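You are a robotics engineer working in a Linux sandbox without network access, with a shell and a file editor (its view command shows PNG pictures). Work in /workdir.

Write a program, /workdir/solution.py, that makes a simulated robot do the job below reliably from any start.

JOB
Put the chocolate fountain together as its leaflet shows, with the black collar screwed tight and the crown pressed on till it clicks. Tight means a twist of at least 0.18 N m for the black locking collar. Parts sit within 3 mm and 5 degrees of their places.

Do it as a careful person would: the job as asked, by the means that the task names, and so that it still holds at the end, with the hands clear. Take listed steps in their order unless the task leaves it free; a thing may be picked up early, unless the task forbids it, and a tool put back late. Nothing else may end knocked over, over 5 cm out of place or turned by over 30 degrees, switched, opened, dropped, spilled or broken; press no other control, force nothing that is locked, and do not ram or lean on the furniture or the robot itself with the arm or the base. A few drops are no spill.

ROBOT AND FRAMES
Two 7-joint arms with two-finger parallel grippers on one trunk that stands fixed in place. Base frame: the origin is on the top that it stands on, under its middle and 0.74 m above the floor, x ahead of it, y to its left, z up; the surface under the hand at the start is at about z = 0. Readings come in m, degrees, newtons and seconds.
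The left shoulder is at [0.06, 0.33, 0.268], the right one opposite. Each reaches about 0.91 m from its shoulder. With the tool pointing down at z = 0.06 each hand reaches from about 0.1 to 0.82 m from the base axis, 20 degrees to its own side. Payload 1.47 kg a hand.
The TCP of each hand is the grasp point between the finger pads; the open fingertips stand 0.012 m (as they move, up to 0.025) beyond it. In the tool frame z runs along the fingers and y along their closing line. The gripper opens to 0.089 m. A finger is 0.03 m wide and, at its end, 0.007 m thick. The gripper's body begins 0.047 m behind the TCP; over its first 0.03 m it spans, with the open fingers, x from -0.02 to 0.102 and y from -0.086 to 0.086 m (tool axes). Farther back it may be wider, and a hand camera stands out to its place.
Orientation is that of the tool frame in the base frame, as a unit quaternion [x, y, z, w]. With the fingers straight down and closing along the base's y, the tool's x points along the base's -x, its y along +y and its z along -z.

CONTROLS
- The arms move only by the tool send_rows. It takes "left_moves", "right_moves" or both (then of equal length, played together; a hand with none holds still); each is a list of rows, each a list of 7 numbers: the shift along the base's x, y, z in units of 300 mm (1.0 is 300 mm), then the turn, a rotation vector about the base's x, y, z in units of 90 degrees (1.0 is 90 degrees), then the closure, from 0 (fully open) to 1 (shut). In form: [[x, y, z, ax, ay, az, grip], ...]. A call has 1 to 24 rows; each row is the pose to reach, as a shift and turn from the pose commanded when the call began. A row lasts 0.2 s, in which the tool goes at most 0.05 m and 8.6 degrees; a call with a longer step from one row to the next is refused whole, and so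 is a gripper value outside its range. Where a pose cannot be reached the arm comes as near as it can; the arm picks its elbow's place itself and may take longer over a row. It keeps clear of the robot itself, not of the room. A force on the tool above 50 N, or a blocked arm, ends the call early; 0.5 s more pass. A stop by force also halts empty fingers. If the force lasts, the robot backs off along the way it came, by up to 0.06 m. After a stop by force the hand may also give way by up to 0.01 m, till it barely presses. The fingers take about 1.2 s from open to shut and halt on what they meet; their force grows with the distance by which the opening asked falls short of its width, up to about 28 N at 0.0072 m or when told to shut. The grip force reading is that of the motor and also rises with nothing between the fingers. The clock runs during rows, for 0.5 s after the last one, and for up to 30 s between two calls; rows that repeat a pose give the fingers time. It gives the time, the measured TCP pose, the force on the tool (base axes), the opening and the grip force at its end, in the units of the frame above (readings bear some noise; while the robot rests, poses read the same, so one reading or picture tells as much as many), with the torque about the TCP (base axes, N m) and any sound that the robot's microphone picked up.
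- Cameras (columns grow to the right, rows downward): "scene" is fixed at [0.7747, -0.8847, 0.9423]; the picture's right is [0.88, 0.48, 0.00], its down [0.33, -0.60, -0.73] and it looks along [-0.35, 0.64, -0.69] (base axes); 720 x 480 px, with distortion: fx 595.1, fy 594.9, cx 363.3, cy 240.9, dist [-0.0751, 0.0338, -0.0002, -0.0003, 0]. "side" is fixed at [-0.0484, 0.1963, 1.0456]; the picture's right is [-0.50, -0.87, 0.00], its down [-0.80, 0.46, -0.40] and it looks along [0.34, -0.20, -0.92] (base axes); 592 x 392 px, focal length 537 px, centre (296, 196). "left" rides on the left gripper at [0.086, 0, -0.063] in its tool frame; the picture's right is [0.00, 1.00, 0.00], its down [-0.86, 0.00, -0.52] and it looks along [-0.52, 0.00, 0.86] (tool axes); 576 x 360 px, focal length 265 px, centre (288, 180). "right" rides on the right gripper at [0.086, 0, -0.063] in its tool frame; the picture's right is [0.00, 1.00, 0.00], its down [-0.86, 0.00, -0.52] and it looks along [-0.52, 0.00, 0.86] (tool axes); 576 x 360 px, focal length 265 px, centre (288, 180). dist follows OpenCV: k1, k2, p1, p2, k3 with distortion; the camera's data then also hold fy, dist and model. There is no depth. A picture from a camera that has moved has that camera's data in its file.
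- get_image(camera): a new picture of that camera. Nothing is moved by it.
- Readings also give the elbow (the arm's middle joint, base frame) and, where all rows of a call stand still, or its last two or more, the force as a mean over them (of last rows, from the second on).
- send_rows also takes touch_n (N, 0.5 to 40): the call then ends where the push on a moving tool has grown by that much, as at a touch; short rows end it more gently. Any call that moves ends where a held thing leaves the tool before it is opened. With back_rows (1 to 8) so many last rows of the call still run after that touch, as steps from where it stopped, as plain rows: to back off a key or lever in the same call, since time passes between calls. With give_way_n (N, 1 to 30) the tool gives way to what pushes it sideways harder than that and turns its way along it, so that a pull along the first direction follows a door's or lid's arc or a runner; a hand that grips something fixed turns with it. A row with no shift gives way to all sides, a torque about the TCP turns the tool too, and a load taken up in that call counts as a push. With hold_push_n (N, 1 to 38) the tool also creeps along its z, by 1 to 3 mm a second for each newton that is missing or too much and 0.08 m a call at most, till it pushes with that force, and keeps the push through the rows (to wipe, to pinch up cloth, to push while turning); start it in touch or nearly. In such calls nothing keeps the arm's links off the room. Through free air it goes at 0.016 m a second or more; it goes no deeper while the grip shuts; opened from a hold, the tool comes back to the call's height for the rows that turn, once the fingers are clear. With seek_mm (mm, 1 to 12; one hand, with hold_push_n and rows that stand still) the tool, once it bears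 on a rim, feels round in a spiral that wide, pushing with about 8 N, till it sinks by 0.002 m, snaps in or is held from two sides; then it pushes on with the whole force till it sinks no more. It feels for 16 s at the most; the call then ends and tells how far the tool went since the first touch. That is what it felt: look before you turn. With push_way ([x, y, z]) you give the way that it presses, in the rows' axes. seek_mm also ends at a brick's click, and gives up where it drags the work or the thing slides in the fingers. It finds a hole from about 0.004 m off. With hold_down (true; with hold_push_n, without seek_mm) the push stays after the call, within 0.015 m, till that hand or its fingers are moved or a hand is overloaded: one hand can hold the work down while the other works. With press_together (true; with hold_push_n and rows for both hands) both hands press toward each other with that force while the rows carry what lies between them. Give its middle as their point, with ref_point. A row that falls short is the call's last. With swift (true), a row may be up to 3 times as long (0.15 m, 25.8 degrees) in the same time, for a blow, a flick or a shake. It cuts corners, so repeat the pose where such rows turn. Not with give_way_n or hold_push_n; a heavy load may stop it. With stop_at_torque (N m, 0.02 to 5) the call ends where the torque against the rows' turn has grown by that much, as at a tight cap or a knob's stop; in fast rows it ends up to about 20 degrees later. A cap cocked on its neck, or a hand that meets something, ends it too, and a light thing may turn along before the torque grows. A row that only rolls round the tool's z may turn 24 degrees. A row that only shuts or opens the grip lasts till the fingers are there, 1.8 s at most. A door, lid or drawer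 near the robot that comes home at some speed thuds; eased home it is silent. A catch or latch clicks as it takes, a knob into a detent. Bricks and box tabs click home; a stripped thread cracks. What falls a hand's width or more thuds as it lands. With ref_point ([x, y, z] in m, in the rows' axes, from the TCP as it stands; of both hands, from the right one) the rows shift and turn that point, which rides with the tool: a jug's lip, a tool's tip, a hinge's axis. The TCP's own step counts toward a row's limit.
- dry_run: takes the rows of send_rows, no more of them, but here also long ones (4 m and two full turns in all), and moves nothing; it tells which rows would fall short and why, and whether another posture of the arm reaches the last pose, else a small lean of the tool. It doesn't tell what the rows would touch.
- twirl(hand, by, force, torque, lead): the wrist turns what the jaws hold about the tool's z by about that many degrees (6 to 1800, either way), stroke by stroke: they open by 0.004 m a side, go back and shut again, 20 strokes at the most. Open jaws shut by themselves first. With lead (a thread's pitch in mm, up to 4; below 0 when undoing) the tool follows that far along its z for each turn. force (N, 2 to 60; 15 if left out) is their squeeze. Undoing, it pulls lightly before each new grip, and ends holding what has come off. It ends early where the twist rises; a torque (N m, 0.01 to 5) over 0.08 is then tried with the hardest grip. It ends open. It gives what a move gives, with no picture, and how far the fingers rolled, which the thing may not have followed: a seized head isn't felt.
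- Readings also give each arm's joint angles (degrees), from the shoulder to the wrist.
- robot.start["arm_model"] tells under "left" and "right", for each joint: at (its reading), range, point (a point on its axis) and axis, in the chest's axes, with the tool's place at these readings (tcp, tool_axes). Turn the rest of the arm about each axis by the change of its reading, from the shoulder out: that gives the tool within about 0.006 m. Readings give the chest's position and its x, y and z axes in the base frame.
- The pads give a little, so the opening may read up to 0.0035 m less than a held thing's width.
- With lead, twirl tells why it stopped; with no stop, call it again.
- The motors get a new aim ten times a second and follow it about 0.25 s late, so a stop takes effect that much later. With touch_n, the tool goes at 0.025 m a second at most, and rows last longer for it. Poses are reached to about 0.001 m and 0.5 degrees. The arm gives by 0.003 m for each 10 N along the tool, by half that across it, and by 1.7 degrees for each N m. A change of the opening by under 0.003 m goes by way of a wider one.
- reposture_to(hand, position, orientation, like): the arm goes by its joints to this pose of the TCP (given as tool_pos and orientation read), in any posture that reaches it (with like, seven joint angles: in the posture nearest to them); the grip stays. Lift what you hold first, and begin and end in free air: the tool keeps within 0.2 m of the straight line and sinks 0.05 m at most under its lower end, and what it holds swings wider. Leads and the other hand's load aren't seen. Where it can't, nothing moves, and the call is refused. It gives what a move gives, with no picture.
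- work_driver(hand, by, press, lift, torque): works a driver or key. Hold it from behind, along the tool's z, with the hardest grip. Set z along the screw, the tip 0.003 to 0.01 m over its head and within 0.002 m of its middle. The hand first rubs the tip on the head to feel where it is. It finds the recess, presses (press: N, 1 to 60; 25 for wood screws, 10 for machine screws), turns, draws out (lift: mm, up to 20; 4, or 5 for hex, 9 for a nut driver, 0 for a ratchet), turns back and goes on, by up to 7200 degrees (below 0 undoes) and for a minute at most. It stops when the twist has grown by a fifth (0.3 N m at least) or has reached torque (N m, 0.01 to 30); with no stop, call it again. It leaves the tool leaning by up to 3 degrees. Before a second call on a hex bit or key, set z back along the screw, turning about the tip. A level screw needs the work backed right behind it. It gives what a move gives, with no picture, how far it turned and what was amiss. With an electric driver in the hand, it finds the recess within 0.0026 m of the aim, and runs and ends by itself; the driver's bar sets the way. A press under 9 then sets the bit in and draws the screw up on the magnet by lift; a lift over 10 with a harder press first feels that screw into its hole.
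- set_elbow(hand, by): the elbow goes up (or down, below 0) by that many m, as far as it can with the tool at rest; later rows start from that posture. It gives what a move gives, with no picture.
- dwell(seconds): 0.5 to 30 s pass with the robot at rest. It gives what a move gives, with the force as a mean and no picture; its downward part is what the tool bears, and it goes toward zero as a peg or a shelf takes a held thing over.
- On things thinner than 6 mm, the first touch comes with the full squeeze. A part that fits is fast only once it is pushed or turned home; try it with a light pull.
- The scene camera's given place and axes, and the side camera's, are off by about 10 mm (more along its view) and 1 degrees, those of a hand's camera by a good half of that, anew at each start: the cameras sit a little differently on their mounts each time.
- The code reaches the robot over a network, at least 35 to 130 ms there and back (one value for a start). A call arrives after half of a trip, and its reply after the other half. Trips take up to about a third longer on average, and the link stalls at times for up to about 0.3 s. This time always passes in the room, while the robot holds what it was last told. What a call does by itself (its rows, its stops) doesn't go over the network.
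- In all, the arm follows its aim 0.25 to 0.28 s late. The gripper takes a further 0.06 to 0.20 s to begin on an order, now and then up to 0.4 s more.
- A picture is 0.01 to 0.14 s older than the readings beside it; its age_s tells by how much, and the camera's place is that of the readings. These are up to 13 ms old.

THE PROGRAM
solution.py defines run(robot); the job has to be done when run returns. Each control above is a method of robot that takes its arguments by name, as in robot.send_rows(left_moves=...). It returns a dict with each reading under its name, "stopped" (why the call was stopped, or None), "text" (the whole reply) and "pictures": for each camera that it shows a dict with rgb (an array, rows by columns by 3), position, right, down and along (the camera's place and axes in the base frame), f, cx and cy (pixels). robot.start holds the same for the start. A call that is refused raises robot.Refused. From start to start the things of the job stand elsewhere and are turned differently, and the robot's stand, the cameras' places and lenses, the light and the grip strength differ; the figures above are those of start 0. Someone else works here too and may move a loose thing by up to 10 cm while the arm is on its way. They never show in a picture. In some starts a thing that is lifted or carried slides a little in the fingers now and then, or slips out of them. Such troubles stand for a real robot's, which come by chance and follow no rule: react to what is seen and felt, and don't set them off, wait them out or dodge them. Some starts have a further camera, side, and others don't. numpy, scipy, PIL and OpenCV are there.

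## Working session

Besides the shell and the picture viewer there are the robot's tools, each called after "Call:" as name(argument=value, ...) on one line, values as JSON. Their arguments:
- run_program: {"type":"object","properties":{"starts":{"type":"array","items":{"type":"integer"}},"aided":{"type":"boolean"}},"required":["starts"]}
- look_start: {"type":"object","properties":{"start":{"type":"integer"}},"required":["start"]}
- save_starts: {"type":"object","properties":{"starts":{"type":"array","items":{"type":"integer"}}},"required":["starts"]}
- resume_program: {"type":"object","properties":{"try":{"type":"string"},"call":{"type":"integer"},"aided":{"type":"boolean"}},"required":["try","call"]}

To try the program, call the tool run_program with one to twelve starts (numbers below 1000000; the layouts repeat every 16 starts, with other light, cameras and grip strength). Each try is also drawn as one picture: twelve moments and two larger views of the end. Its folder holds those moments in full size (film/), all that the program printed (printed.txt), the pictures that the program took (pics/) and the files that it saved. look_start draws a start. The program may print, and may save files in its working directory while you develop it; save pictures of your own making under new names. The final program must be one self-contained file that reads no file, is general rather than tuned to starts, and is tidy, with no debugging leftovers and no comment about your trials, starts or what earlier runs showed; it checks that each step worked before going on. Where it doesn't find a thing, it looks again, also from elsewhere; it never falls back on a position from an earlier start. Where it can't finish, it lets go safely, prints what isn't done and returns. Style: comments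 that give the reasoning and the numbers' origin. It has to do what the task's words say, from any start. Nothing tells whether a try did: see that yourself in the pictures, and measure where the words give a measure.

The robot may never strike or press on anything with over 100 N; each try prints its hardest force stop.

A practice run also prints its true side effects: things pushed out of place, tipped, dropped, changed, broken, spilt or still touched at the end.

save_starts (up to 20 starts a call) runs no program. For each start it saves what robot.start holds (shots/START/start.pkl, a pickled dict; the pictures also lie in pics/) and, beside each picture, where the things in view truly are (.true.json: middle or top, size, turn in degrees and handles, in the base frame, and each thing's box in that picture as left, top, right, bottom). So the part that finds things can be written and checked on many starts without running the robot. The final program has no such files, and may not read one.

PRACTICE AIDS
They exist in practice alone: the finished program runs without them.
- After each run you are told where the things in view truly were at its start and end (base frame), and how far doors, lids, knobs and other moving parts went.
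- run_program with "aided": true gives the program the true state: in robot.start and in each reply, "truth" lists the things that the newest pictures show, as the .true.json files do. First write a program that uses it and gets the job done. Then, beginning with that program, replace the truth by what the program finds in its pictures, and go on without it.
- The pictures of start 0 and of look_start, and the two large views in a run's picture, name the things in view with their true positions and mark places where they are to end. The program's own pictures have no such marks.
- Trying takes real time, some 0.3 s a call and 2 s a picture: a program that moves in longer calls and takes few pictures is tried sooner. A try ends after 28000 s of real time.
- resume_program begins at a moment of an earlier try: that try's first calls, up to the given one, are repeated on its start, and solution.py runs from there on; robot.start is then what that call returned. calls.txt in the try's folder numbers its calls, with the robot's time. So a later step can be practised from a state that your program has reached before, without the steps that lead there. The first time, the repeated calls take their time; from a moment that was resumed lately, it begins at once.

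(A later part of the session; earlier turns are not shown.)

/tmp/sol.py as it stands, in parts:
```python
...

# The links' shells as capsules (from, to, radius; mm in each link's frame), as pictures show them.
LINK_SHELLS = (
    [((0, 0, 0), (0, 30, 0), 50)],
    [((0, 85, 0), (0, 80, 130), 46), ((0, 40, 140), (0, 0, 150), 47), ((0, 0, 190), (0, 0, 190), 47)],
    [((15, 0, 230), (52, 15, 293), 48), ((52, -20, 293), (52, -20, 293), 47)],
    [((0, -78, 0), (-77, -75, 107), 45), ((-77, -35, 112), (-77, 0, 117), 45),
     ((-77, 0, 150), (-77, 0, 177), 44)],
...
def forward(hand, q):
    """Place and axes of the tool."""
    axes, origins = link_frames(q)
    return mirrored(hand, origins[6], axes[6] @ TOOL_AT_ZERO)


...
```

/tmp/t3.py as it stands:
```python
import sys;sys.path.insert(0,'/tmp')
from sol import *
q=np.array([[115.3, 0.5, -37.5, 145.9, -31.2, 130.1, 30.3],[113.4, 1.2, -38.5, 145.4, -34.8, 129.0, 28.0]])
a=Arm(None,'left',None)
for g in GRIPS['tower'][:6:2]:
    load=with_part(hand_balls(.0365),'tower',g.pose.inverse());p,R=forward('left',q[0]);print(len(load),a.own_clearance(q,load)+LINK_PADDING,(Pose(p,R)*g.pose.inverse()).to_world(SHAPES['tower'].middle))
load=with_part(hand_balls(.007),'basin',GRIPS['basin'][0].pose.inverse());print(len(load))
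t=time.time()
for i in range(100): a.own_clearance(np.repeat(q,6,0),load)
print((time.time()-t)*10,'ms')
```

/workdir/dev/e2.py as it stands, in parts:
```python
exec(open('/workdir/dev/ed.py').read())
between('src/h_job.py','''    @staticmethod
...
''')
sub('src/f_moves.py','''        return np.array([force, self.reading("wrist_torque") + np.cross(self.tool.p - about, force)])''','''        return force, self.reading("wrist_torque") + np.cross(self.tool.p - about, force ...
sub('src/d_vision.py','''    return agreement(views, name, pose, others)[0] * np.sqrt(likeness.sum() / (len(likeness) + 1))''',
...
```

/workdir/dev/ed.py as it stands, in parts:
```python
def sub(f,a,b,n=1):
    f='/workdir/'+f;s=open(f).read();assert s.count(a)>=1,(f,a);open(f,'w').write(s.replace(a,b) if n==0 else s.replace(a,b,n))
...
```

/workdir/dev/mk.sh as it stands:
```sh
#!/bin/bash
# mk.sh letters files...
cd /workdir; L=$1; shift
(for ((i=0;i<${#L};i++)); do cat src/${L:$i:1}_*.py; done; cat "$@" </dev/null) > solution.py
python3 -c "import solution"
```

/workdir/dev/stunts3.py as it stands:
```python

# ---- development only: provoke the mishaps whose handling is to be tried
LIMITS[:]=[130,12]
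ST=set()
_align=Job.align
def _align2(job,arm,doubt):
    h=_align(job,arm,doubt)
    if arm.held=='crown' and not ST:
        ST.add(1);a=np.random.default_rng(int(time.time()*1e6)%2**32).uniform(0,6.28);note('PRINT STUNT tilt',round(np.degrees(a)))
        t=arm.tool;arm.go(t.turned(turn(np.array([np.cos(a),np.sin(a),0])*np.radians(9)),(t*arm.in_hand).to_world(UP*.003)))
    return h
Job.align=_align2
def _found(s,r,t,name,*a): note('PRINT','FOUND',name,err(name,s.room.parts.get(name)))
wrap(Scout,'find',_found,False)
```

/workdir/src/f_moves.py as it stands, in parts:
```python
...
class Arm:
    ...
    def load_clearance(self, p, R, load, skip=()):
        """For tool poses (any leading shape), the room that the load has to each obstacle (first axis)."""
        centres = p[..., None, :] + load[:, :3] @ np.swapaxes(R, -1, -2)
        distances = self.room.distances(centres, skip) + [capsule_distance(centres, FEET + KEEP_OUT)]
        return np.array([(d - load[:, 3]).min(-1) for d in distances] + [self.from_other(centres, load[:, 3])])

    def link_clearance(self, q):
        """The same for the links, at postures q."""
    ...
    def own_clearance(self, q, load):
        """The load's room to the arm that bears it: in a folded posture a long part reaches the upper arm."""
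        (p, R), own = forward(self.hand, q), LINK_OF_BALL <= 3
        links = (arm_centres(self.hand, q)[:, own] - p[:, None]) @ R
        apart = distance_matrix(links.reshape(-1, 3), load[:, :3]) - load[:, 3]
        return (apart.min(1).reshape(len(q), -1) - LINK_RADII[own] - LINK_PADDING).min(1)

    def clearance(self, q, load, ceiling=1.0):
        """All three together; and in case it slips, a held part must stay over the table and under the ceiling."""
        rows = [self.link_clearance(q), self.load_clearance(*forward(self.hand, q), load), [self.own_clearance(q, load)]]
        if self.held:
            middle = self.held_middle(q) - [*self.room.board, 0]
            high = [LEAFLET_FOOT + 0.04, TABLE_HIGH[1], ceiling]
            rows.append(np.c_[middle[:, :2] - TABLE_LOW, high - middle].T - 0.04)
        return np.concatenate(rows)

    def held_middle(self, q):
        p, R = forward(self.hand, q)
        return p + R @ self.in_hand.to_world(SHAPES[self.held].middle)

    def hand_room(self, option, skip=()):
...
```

View /workdir/dev/v.png

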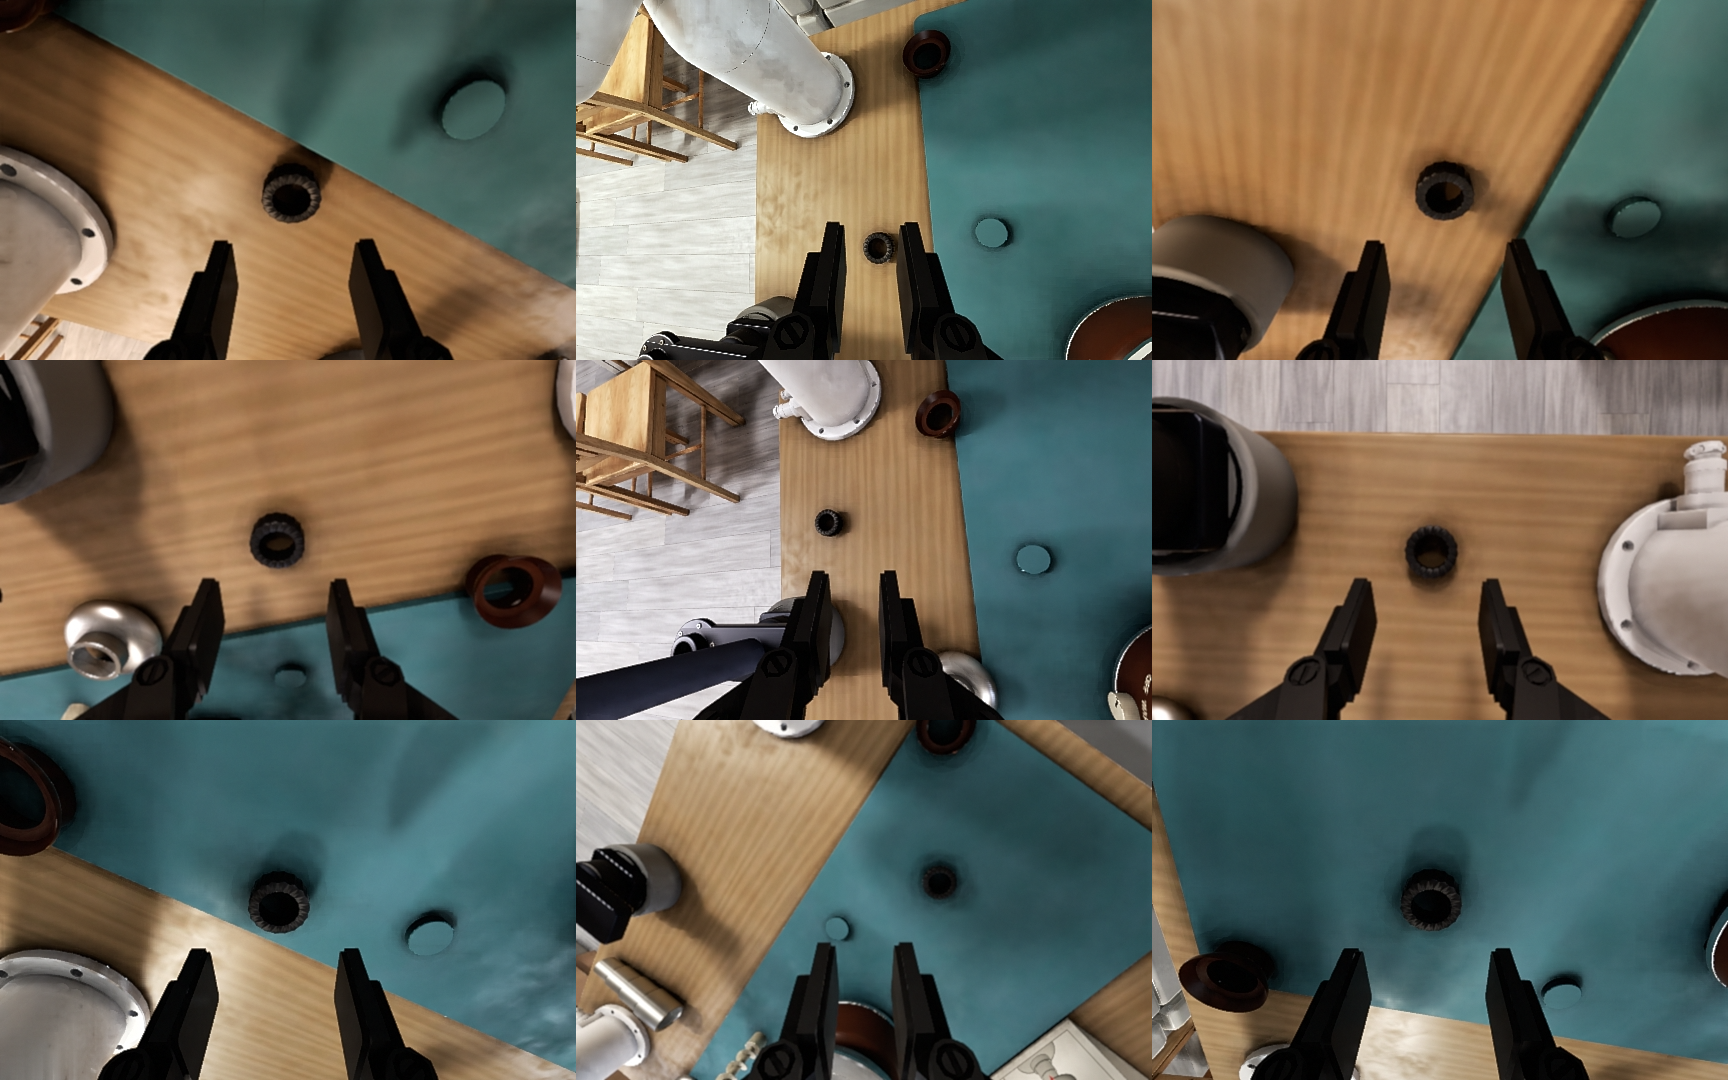

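```bash
cd /workdir; cat > /tmp/e4.py <<'EOF'
exec(open('/workdir/dev/ed.py').read())
sub('src/b_arm.py',"""as pictures show them.
LINK_SHELLS""","""as pictures show them.
# The notch in the upper arm counts as solid: a held part cannot enter it.
LINK_SHELLS""")
sub('src/b_arm.py',"[((15, 0, 230), (52, 15, 293), 48),","[((10, 0, 55), (18, 0, 100), 52), ((15, 0, 230), (52, 15, 293), 48),")
sub('src/f_moves.py',"""        rows = [self.link_clearance(q), self.load_clearance(*forward(self.hand, q), load), [self.own_clearance(q, load)]]
""","""        p, R = forward(self.hand, q)
        rows = [self.link_clearance(q), self.load_clearance(p, R, load), [self.own_clearance(q, load)]]
""")
EOF
python3 /tmp/e4.py; (cat src/[a-h]_*.py) > /tmp/sol.py; python3 /tmp/t3.py; dev/mk.sh abcdefgh; python3 dev/lint.py | grep -v ^word; sed -n 1,330p src/d_vision.py
```

```text
154 [-0.00118163  0.0158199 ] [0.18151311 0.2944839  0.31218866]
154 [0.01244814 0.029227  ] [0.18424885 0.30151725 0.31231883]
154 [0.00405883 0.01905104] [0.18077902 0.28560618 0.3096449 ]
218
1.6293525695800781 ms
unused def run 2043
undefined set()

# --------------------------------------------------------------------------------------- seeing

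# Colours as (log red/green, log blue/green, mean log level): their middles and spreads under the
# room's lights. Steel mirrors what is round it, so it spreads the most.
COLOURS = {"teal": ((-0.43, 0.07, 4.58), (0.09, 0.08, 0.5)), "red": ((1.15, -0.08, 4.25), (0.22, 0.09, 0.4)),
           "steel": ((-0.01, -0.03, 4.85), (0.07, 0.055, 0.5)), "cream": ((0.03, -0.11, 4.95), (0.05, 0.05, 0.4)),
           "black": ((0.04, -0.03, 2.7), (0.08, 0.08, 0.4)), "dark": ((0.4, -0.14, 3.15), (0.19, 0.11, 0.38)),
           "brown": ((0.5, -0.22, 3.95), (0.11, 0.11, 0.35))}
# Pieces of a finger's outline (mm; across, outward from the pad, beyond the tip).
FINGER_EDGES = (((-15.5, 0.4, -28), (-15.5, 0.4, -5)), ((-11, 0.75, 0), (11, 0.75, 0)),
                ((14.5, 3, -1.1), (14.5, 7, -1.1)), ((15, 7.3, -11), (15, 7.3, -3)))
# A hand camera's stated pose is steady to 0.15 mm and 0.04 degrees, its mount off by 6 mm and 0.6.
VIEW_NOISE = np.array([0.00015] * 3 + [0.0007] * 3)
MOUNT_ERROR = np.array([0.006] * 3 + [0.01] * 3)
# A part's match is 0.45 to 0.85 where it is; look-alikes reach 0.48.
LIKELY, CERTAIN = 0.42, 0.54
# The ways a part may be off, as columns of shift (m) and tilt (radians) about its middle.
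ANY_WAY = np.diag([0.004] * 3 + [0.15] * 3)
LEVEL_SHIFT = ANY_WAY[:, :2]


class Camera:
    """What is learnt about a hand's camera: its stated place on the tool, its true pose from there, its colour cast."""

    def __init__(self):
        self.place, self.mount, self.cast = CAMERA_MOUNT, Pose(), np.zeros(3, np.float32)
        self.offsets = []

    def compare(self, stated, read_tool):
        """Compare a stated pose with the tool's reading; returns that reading's bias, as a shift and a turn.

        The bias is some 1 mm and steady in base axes. The stated place may lie 1 cm along the view from
        the usual one, which turns with the hand; so views from several sides tell the two apart.
        """
        tool = stated * CAMERA_MOUNT.inverse()
        self.offsets.append((stated.axis, tool.p - read_tool.p, twist_between(read_tool.R, tool.R)))
        sights, shifts, twists = np.swapaxes(self.offsets, 0, 1)
        priors = np.diag([0.25, 0.25, 0.25, 0.025])  # the noise of 0.25 mm over those sizes
        rows = np.vstack([np.c_[np.eye(3), sight] for sight in sights] + [priors])
        *bias, ahead = np.linalg.lstsq(rows, np.r_[shifts.ravel(), np.zeros(4)], rcond=None)[0]
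        self.place = CAMERA_MOUNT * Pose(UP * ahead)
        return np.r_[bias, twists.mean(0)]


class View:
    """A hand camera's picture."""

    def __init__(self, picture, camera, gap, robot_balls):
        self.rgb, self.camera, self.gap = picture["rgb"], camera, gap
        u, _, vt = np.linalg.svd(np.stack([picture["right"], picture["down"], picture["along"]], 1))
        self.stated = Pose(picture["position"], u @ vt)
        # The stated centre counts from the picture's corner, OpenCV from the first pixel's middle.
        self.focal, self.centre = picture["f"], np.array([picture["cx"], picture["cy"]]) - 0.5
        self.robot_balls = robot_balls
        # Dividing by the brightness round about lifts the dark parts' edges, which are sharp but faint.
        smooth = cv2.GaussianBlur(np.float32(self.rgb), (0, 0), 0.6)
        light = np.sqrt(cv2.GaussianBlur(smooth.mean(2), (0, 0), 4) / 64 + 0.08)[..., None]
        self.slopes = [cv2.Sobel(smooth, -1, 1 - k, k, scale=1 / 8) / light for k in (0, 1)]
        red, green, blue = np.moveaxis(np.log(cv2.GaussianBlur(smooth, (0, 0), 0.8) + 10), -1, 0)
        self.tints = np.stack([red - green, blue - green, (red + green + blue) / 3], -1)
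        self.refresh()

    @property
    def tool(self):
        return self.stated * self.camera.place.inverse()

    def refresh(self):
        """Take up the newest calibration, and note how far each pixel sees before it meets the robot."""
        self.eye = self.stated * self.camera.mount
        rays, centres = unit(self.rays(4)), self.eye.to_local(self.robot_balls[:, :3])
        along = np.float32(rays) @ np.float32(centres.T)
        meets = along > np.sqrt(np.abs((centres ** 2).sum(1) - self.robot_balls[:, 3] ** 2))
        self.free = np.float32(np.where(meets, along, 9).min(-1) * rays[..., 2]).repeat(4, 0).repeat(4, 1)
        tip, inner = fingertip(self.gap), self.gap / 2
        for side, (thick, end) in itertools.product((1, -1), ((0.008, tip), (0.011, tip - 0.011), (0.03, tip - 0.05))):
            box = itertools.product((-0.017, 0.017), side * np.array([inner - 0.0004, inner + thick + 0.001]),
                                    (end + 0.001, -0.047))
            corners = self.project(self.tool.to_world(list(box)))[0]
            cv2.fillConvexPoly(self.free, cv2.convexHull(np.int32(np.round(corners))), 0)
        self.free[[0, 1, -2, -1]] = self.free[:, [0, 1, -2, -1]] = 0

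    def project(self, points):
        local = self.eye.to_local(points)
        depth = local[..., 2]
        return local[..., :2] / np.maximum(depth, 0.01)[..., None] * self.focal + self.centre, depth

    def rays(self, every):
        """The rays through the middles of squares of so many pixels, in the camera's frame."""
        row, column = np.indices(np.array(self.rgb.shape[:2]) // every) * every + (every - 1) / 2
        return np.dstack([column - self.centre[0], row - self.centre[1], 0 * row + self.focal])

    def table_spots(self):
        """For each pixel, x and y of the spot where it looks at z = 0."""
        rays = self.rays(1) @ self.eye.R.T
        return self.eye.p[:2] + rays[..., :2] * self.eye.p[2] / np.maximum(-rays[..., 2:], 1e-3)

    def pixels_of(self, points):
        """Rows and columns of these points, and which of them are in view."""
        pixels, depth = self.project(points)
        column, row = np.moveaxis(np.int32(np.clip(pixels + 0.5, 0, np.array(self.free.shape[::-1]) - 1)), -1, 0)
        return (row, column), (self.free[row, column] > depth) & (depth > 0.02)

    def sees(self, points, others=()):
        """Which points are in view; others are (name, pose) of parts that may hide them."""
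        seen = self.pixels_of(points)[1]
        for name, pose in others:
            seen[seen] = ~SHAPES[name].hides(pose.to_local(points[seen]), pose.to_local(self.eye.p))
        return seen

    def likeness(self, pixels, colour):
        """How like this colour the pixels are, 0 to 1; it halves at 2.5 times the colour's spread."""
        middle, spread = np.float32(COLOURS[colour])
        return 1 / (1 + (((self.tints[pixels] - self.camera.cast - middle) / (2.5 * spread)) ** 2).sum(-1) ** 2)

    def contrast(self, pixels, normals):
        """The change of colour per pixel across edges with these normals, less half that along them."""
        gx, gy = (cv2.remap(s, np.float32(pixels), None, cv2.INTER_LINEAR) for s in self.slopes)
        nx, ny = np.float32(normals.T)[:, :, None, None]
        across, along = gx * nx + gy * ny, gy * nx - gx * ny
        return np.maximum(np.sqrt((across ** 2).sum(-1)) - 0.5 * np.sqrt((along ** 2).sum(-1)), 0)


class Trace:
    """Edges of a model as one view should show them."""
    FAINT = 5.0  # contrast at which an edge counts half; grain and soft shadows stay under it

    def __init__(self, view, points, tangents, trust):
        self.view, self.points, self.trust = view, points, trust
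        self.pixels, self.depth = view.project(points)
        ahead = view.project(points + 1e-4 * tangents)[0] - self.pixels + 1e-12
        self.normals = unit(ahead)[:, ::-1] * [1, -1]

    @classmethod
    def of_part(cls, view, name, pose, others=(), every=2.0):
        """One point for so many pixels of edge."""
        shape, eye = SHAPES[name], pose.to_local(view.eye.p)
        points, tangents, trust = shape.edges(eye, every * np.linalg.norm(eye - shape.middle) / view.focal)
        points, tangents = pose.to_world(points), tangents @ pose.R.T
        keep = view.sees(points, others)
        return cls(view, points[keep], tangents[keep], trust[keep])

    @classmethod
    def of_fingers(cls, view):
        """The straight edges of the open fingers' outline."""
        tip, inner = fingertip(view.gap), view.gap / 2
        points, tangents = [], []
        for side, (a, b) in itertools.product((1, -1), FINGER_EDGES):
            a, b = ((np.array(end) / 1000 + [0, inner, tip]) * [1, side, 1] for end in (a, b))
            points += list(np.linspace(a, b, 10))
            tangents += [unit(b - a)] * 10
        return cls(view, view.tool.to_world(points), np.array(tangents) @ view.tool.R.T, np.ones(len(points)))

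    def support(self, shifts):
        """For each shift of the model, the trust of the points that then lie on an edge."""
        if not len(self.points):
            return np.zeros(len(shifts))
        contrasts = (self.view.contrast(self.view.project(self.points[:, None] + some)[0], self.normals)
                     for some in np.split(shifts, range(300, len(shifts), 300)))
        return np.concatenate([self.trust @ (c / (c + self.FAINT)) for c in contrasts])

    def misses(self, reach):
        """How far (pixels, along the normal) the best edge within reach lies, and its strength (0 to 1)."""
        steps = np.arange(-reach - 0.5, reach + 0.6, 0.5)
        contrast = self.view.contrast(self.pixels[:, None] + steps[:, None] * self.normals[:, None], self.normals)
        before, here, after = contrast[:, :-2], contrast[:, 1:-1], contrast[:, 2:]
        strength = np.where((here > before) & (here >= after), here / (here + self.FAINT), 0)
        best = np.arange(len(here)), np.argmax(strength ** 2 * np.exp(-(steps[1:-1] / reach) ** 2), 1)
        vertex = (after - before)[best] / (4 * (2 * here - before - after)[best] + 1e-6)
        return steps[1:-1][best[1]] + np.clip(vertex, -0.25, 0.25), strength[best]

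    def rates(self):
        """Pixels along the normal for each m that a point moves, in base axes."""
        slant = ((self.pixels - self.view.centre) * self.normals).sum(1, keepdims=True)
        return np.hstack([self.normals * self.view.focal, -slant]) / self.depth[:, None] @ self.view.eye.R.T


def grid(reach, step, heights=(0.0,)):
    """Level shifts within a disc, at each of the heights."""
    line = np.arange(-int(reach / step), int(reach / step) + 1) * step
    return np.array([s for s in itertools.product(line, line, heights) if np.hypot(s[0], s[1]) <= reach + 1e-9])


def agreement(views, name, pose, others=(), shifts=np.zeros((1, 3)), every=2.0):
    """For each shift of a part, the share of its edges that the pictures bear out."""
    traces = [Trace.of_part(view, name, pose, others, every) for view in views]
    # The added trust keeps a few lucky points of a part that is barely in view from counting.
    return sum(t.support(shifts) for t in traces) / (sum(t.trust.sum() for t in traces) + 16 / every)


def match(views, name, pose, others=()):
    """How well the pictures show this part at this pose, by its edges and its colour, 0 to 1."""
    if name == "tower":  # its flanks mirror the table, so its colour tells little
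        return 0.9 * agreement(views, name, pose, others)[0]
    body = pose.to_world(SHAPES[name].body)
    likeness = np.concatenate([view.likeness(view.pixels_of(body)[0], SHAPES[name].colour)[view.sees(body, others)]
                               for view in views])
    shown = 0.85 if name == "auger" else 1  # its flights, which are not modelled, hide some of its edges
    return agreement(views, name, pose, others)[0] / shown * np.sqrt(likeness.sum() / (len(likeness) + 1))


def adjust(views, poses, doubt, others=(), calibrate=False, reaches=(3, 3, 2, 2, 1.5)):
    """Least squares of the parts' poses (a dict by name) on the views' edges; returns the new poses.

    With calibrate, the cameras' mounts are fitted too, held by the edges of the open fingers.
    """
    poses, cameras = dict(poses), list(dict.fromkeys(view.camera for view in views))
    ends = np.cumsum([0] + [doubt.shape[1]] * len(poses) + [6] * (len(cameras) + len(views)))
    columns = {key: slice(a, b) for key, a, b in zip([*poses, *cameras, *views], ends, ends[1:])}
    so_far = np.zeros(ends[-1])
    for reach in reaches:
        normal, pull = np.eye(ends[-1]), -so_far.copy()
        for view, name in itertools.product(views, list(poses) + ["fingers"] * calibrate):
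            if name == "fingers":
                trace = Trace.of_fingers(view)
            else:
                trace = Trace.of_part(view, name, poses[name],
                                      list(others) + [item for item in poses.items() if item[0] != name])
            if not len(trace.points):
                continue
            miss, strength = trace.misses(reach)
            rates, rows = trace.rates(), np.zeros((len(miss), ends[-1]))
            by_eye = -np.hstack([rates @ view.eye.R, np.cross(trace.points - view.eye.p, rates) @ view.eye.R])
            rows[:, columns[view.camera]] = by_eye * MOUNT_ERROR * calibrate
            if name != "fingers":
                lever = trace.points - poses[name].to_world(SHAPES[name].middle)
                rows[:, columns[name]] = np.hstack([rates, np.cross(lever, rates)]) @ doubt
                rows[:, columns[view]] = by_eye * VIEW_NOISE
            weight = trace.trust * strength ** 2 / (1 + (2.5 * miss / reach) ** 2)
            normal += rows.T @ (rows * weight[:, None])
            pull += rows.T @ (weight * miss)
        step = np.linalg.solve(normal, pull)
        for name, pose in poses.items():
            so_far[columns[name]] += step[columns[name]]
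            change = doubt @ step[columns[name]]
            poses[name] = pose.turned(turn(change[3:]), pose.to_world(SHAPES[name].middle)).moved(change[:3])
        if calibrate:
            for camera in cameras:
                change = step[columns[camera]] * MOUNT_ERROR
                camera.mount *= Pose(change[:3], turn(change[3:]))
            for view in views:
                view.refresh()
    return poses


def fit(views, name, guesses, shifts, doubt, others=()):
    """The pose that suits the pictures best: the best of these guesses and shifts, then adjusted."""
    scores = np.array([agreement(views, name, guess, others, shifts, every=4.0) for guess in guesses])
    best, shift = np.unravel_index(scores.argmax(), scores.shape)
    return adjust(views, {name: guesses[best].moved(shifts[shift])}, doubt, others, reaches=(4, 3, 2, 2, 1.5))[name]


def find_fingers(views):
    """Set the mount of these views' camera roughly, by where its open fingers show."""
    shifts = grid(0.016, 0.0007, np.arange(-0.03, 0.0301, 0.0015))  # four times the mount's usual error
    support = sum(Trace.of_fingers(view).support(shifts @ view.eye.R.T) for view in views)
    views[0].camera.mount *= Pose(-shifts[support.argmax()])
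    for view in views:
        view.refresh()
    adjust(views, {}, LEVEL_SHIFT, calibrate=True)


class ColourMap:
    """Where the views show a colour, in slices over the ground (a grid of points).

    Pixels that look past the ground, at the robot's feet or at the masked clouds of points don't count.
    """
    CELL, SLICE = 0.004, 0.008

    def __init__(self, views, colour, ground, masked=()):
        self.views, self.colour, self.ground, self.slices = views, colour, ground, {}
        self.masks = []
        for view in views:
            spots = view.table_spots()
            mask = np.uint8(((spots > ground[3, 3, :2]) & (spots < ground[-4, -4, :2])).all(-1))
            for cloud in list(masked) + FLANGES:
                pixels, depth = view.project(cloud)
                if depth.max() > 0.02:
                    hull = cv2.convexHull(np.int32(pixels[depth > 0.02]))
                    cv2.polylines(cv2.fillConvexPoly(mask, hull, 0), [hull], True, 0, 5)
            self.masks.append(mask)

    @classmethod
    def area(cls, low, high):
        """Points at z = 0 that fill a rectangle."""
        x, y = np.meshgrid(*(np.arange(a, b, cls.CELL) for a, b in zip(low, high)), indexing="ij")
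        return np.stack([x, y, 0 * x], -1)

    def at(self, height):
        level = int(round(height / self.SLICE))
        if level not in self.slices:
            total, count = 0.0, 0.4  # a point that only one view sees counts less
            for view, mask in zip(self.views, self.masks):
                pixels, seen = view.pixels_of(self.ground + UP * level * self.SLICE)
                seen = seen * mask[pixels]
                total, count = total + seen * view.likeness(pixels, self.colour), count + seen
            self.slices[level] = np.float32(total / count)
        return self.slices[level]

    def places(self, name, attitudes, count):
        """The poses, among these attitudes all over the ground, at which a part covers most of the colour."""
        shape = SHAPES[name]
        scores = np.array([sum(cv2.warpAffine(self.at(z), np.array([[1, 0, -y / self.CELL], [0, 1, -x / self.CELL]]),
                                              self.ground.shape[1::-1])
                               for x, y, z in attitude.to_world(shape.body)) for attitude in attitudes])
        # Glare on the table has pale colours too, but it spreads wide, where a part makes a peak.
        width = int((4 * shape.radius + 0.04) / self.CELL)
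        peaks = (scores - 0.7 * ndimage.uniform_filter(scores, (1, width, width))) / len(shape.body)
        for _ in range(count):
            k, *cell = np.unravel_index(peaks.argmax(), peaks.shape)
            if peaks.max() < 0.12:
                return
            place = self.ground[tuple(cell)]
            yield attitudes[k].moved(place)
            peaks[:, np.linalg.norm((self.ground - place)[..., :2], axis=-1) < 0.025] = 0


def find_board(views):
    """The board's middle: where a rectangle of its size holds the most teal."""
    ground = ColourMap.area((0.0, -0.7), (0.75, 0.7))
    teal = ColourMap(views, "teal", ground).at(BOARD_TOP)
    held = ndimage.uniform_filter(np.minimum(teal, 0.5), np.int32(2 * BOARD_HALF / ColourMap.CELL))
    if held.max() < 0.2:
        raise Trouble("the teal board is not in sight")
    return ground[np.unravel_index(held.argmax(), held.shape)][:2]


def trim_board(views, board):
    """The board's middle to 1 mm, by its outline: a side shows its lower edge if it faces the eye, else its upper."""
    shifts, support = grid(0.01, 0.001), 0
```

```bash
cd /workdir; sed -n 330,428p src/d_vision.py; cat dev/chaos.py; grep -h "slipped" runs/0[345]*/printed.txt | sort | uniq -c
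```

```text
    shifts, support = grid(0.01, 0.001), 0
    for view, k, side in itertools.product(views, (0, 1), (1, -1)):
        outward, along = np.eye(3)[k] * side, np.eye(3)[1 - k]
        middle = np.r_[board, 0] + outward * BOARD_HALF[k]
        middle[2] = BOARD_TOP * ((view.eye.p - middle) @ outward < 0)
        points = middle + np.linspace(-0.9, 0.9, 60)[:, None] * BOARD_HALF[1 - k] * along
        points = points[view.sees(points)]
        support += Trace(view, points, along, np.ones(len(points))).support(shifts)
    return board + shifts[support.argmax(), :2]


def balance(views, board):
    """Set the cameras' casts by the board: the other colours are off by 0.8 of what its teal is off."""
    spots = ColourMap.area(board - 0.9 * BOARD_HALF, board + 0.9 * BOARD_HALF).reshape(-1, 3) + UP * BOARD_TOP
    for camera in {view.camera for view in views}:
        tints = [view.tints[view.pixels_of(spots)[0]][view.sees(spots)] for view in views if view.camera is camera]
        camera.cast = 0.8 * (np.median(np.concatenate(tints), 0) - np.float32(COLOURS["teal"][0]))


def best_views(views, name, pose, others, count, nearest=0.0):
    """The views that show the most of this part from close by, but not closer than nearest."""
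    body = pose.to_world(SHAPES[name].body[::3])

    def worth(view):
        away = np.linalg.norm(view.eye.p - body.mean(0))
        return view.sees(body, others).sum() / (away + 3 * max(nearest - away, 0))
    return sorted(views, key=worth, reverse=True)[:count]


def edge_places(views, name, room, count):
    """The upright poses all over the table that the edges in the pictures bear out best, in tiles of 8 cm."""
    found, tile = [], grid(0.057, 0.002)
    tile = tile[np.abs(tile).max(1) <= 0.04]
    for middle in room.ground()[10::20, 10::20].reshape(-1, 3):
        places = (middle + tile)[room.is_open(middle + tile, SHAPES[name].radius)]
        if len(places):
            places[:, 2] = room.floor(places)
            near = best_views(views, name, Pose(middle), (), 3, nearest=0.3)
            scores = agreement(near, name, Pose(middle), (), places - middle, every=8.0)
            found.append((scores.max(), Pose(places[scores.argmax()])))
    for _, pose in sorted(found, key=lambda item: -item[0])[:count]:
        yield pose


def is_near(name, one, other, reach=0.003):
    """Whether two poses of a part agree to within reach and 5 degrees."""
    middle = SHAPES[name].middle
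    apart = np.linalg.norm(one.to_world(middle) - other.to_world(middle))
    return apart < reach and angle_between(one.axis, other.axis) < 5


def variants(name, guess, room):
    """A guess at a loose part's pose, and the poses like it that fitting alone would not reach."""
    middle, is_low = guess.to_world(SHAPES[name].middle), SHAPES[name].height < 0.035
    if guess.axis[2] ** 2 < 0.5:  # it lies: a long part may point a little aside or the other way, a low one any way
        ways = range(0, 180, 12) if is_low else (0, -4, 4, -8, 8)
        return [guess.turned(rot_z(float(way + end)), middle) for way in ways for end in (0, 180)]
    # It stands: on the table or on the board, and a low part may lean on the board's edge or a neighbour.
    level = guess.turned(swing(guess.axis, UP * np.sign(guess.axis[2])), middle)
    leans = [turn(rot_z(float(way))[0] * 0.25) for way in range(0, 360, 60) if is_low]
    poses = ([level.moved(UP * rise) for rise in (0, -BOARD_TOP, BOARD_TOP)]
             + [level.turned(lean, middle).moved(UP * rise) for lean in leans for rise in (-0.004, 0.004)])
    return [guess] + [pose for pose in poses if room.sunk(name, pose) < 0.005]


def guesses_for(views, name, attitudes, room):
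    """Yields poses at which the views suggest a part; the leaflet and the known parts are masked."""
    colour, ground = SHAPES[name].colour, room.ground()
    clouds = {other: pose.to_world(SHAPES[other].cover[:, :3]) for other, pose in room.without(name)}
    plain = list(ColourMap(views, colour, ground, [room.leaflet(), *clouds.values()]).places(name, attitudes, 7))
    yield from plain
    if colour not in ("steel", "cream"):  # it stands out from the basin and the base, so it may be seen in or on them
        masked = [cloud for other, cloud in clouds.items() if other not in ("base", "basin")]
        for guess in ColourMap(views, colour, ground, [room.leaflet(), *masked]).places(name, attitudes, 6):
            if not any(is_near(name, guess, other) for other in plain):
                yield guess
    if name == "tower":
        yield from edge_places(views, name, room, 3)


def search(views, name, attitudes, room):
    """Where a part may rest on the table in one of these attitudes: (match, pose), the best first."""
    shape, others, found = SHAPES[name], room.without(name), []
    for guess in guesses_for(views, name, attitudes, room):
        body = guess.to_world(shape.body)
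        if any(SHAPES[other].distance(pose.to_local(body)).min() < -0.012 for other, pose in others):
            continue
        near = best_views(views, name, guess, others, 3)
        pose = fit(near, name, variants(name, guess, room), grid(0.01 + shape.height / 12, 0.002), ANY_WAY, others)
        if room.sunk(name, pose) > 0.012:  # deeper than the cameras' errors explain
            continue
        # A glimpse of a corner of it proves little.
        shown = sum(view.sees(pose.to_world(shape.body), others).mean() for view in views)
        found.append((match(views, name, pose, others) * min(0.5 + shown / 2, 1), pose))
        if found[-1][0] > CERTAIN:
            break
    return sorted(found, key=lambda item: -item[0])



# ---- development only: let go of the held part at random moments, to try the recovery
LIMITS[:]=[130,16]
CH={'rng':None,'n':collections.Counter(),'due':{}}
_plain=Link.call
def _chaos(self,control,**k):
    r=_plain(self,control,**k);job=CTX['job']
    if CH['rng'] is None: CH['rng']=np.random.default_rng(int(time.time()*1e6)%2**32)
    for arm in job.arms.values():
        if arm.held and control in('send_rows','reposture_to') and (k.get('hand')==arm.hand or arm.hand+'_moves' in k) and 'touch_n' not in k:
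            n=arm.held
            if n not in CH['due']: CH['due'][n]=CH['rng'].integers(1,6) if CH['rng'].random()<CHANCE.get(n,.6) else -1
            CH['due'][n]-=1
            if CH['due'][n]==0:
                part=arm.tool*arm.in_hand;note('DROP',n,part.to_world(SHAPES[n].middle)*1000,'tilt %.0f'%angle_between(part.axis,UP))
                c=1-(arm.gap+.012)/FULL_GAP
                _plain(self,'send_rows',**{arm.hand+'_moves':[[0,0,0,0,0,0,c]]*3})
                raise Trouble('the part slipped out of the fingers')
    return r
Link.call=_chaos
CHANCE={}
_recover=Job.recover
def _rec(s):
    try: _recover(s)
    finally: pass
def _found(s,r,t,name,*a):
    x=TR.get(name);note('PRINT','FOUND',name,err(name,s.room.parts.get(name)))
wrap(Scout,'find',_found,False)
     10 While fitting the auger: the part slipped out of the fingers.
     14 While fitting the basin: the part slipped out of the fingers.
      9 While fitting the collar: the part slipped out of the fingers.
      7 While fitting the crown: the part slipped out of the fingers.
      8 While fitting the large tier: the part slipped out of the fingers.
     13 While fitting the medium tier: the part slipped out of the fingers.
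     11 While fitting the ring: the part slipped out of the fingers.
      7 While fitting the small tier: the part slipped out of the fingers.
     13 While fitting the tower: the part slipped out of the fingers.
```

```bash
cd /workdir; cp solution.py dev/final_1352.py; cp -r src dev/src_1352; dev/mk.sh abcdefgh dev/hooks.py dev/stunts3.py
```

```text
(no output)
```

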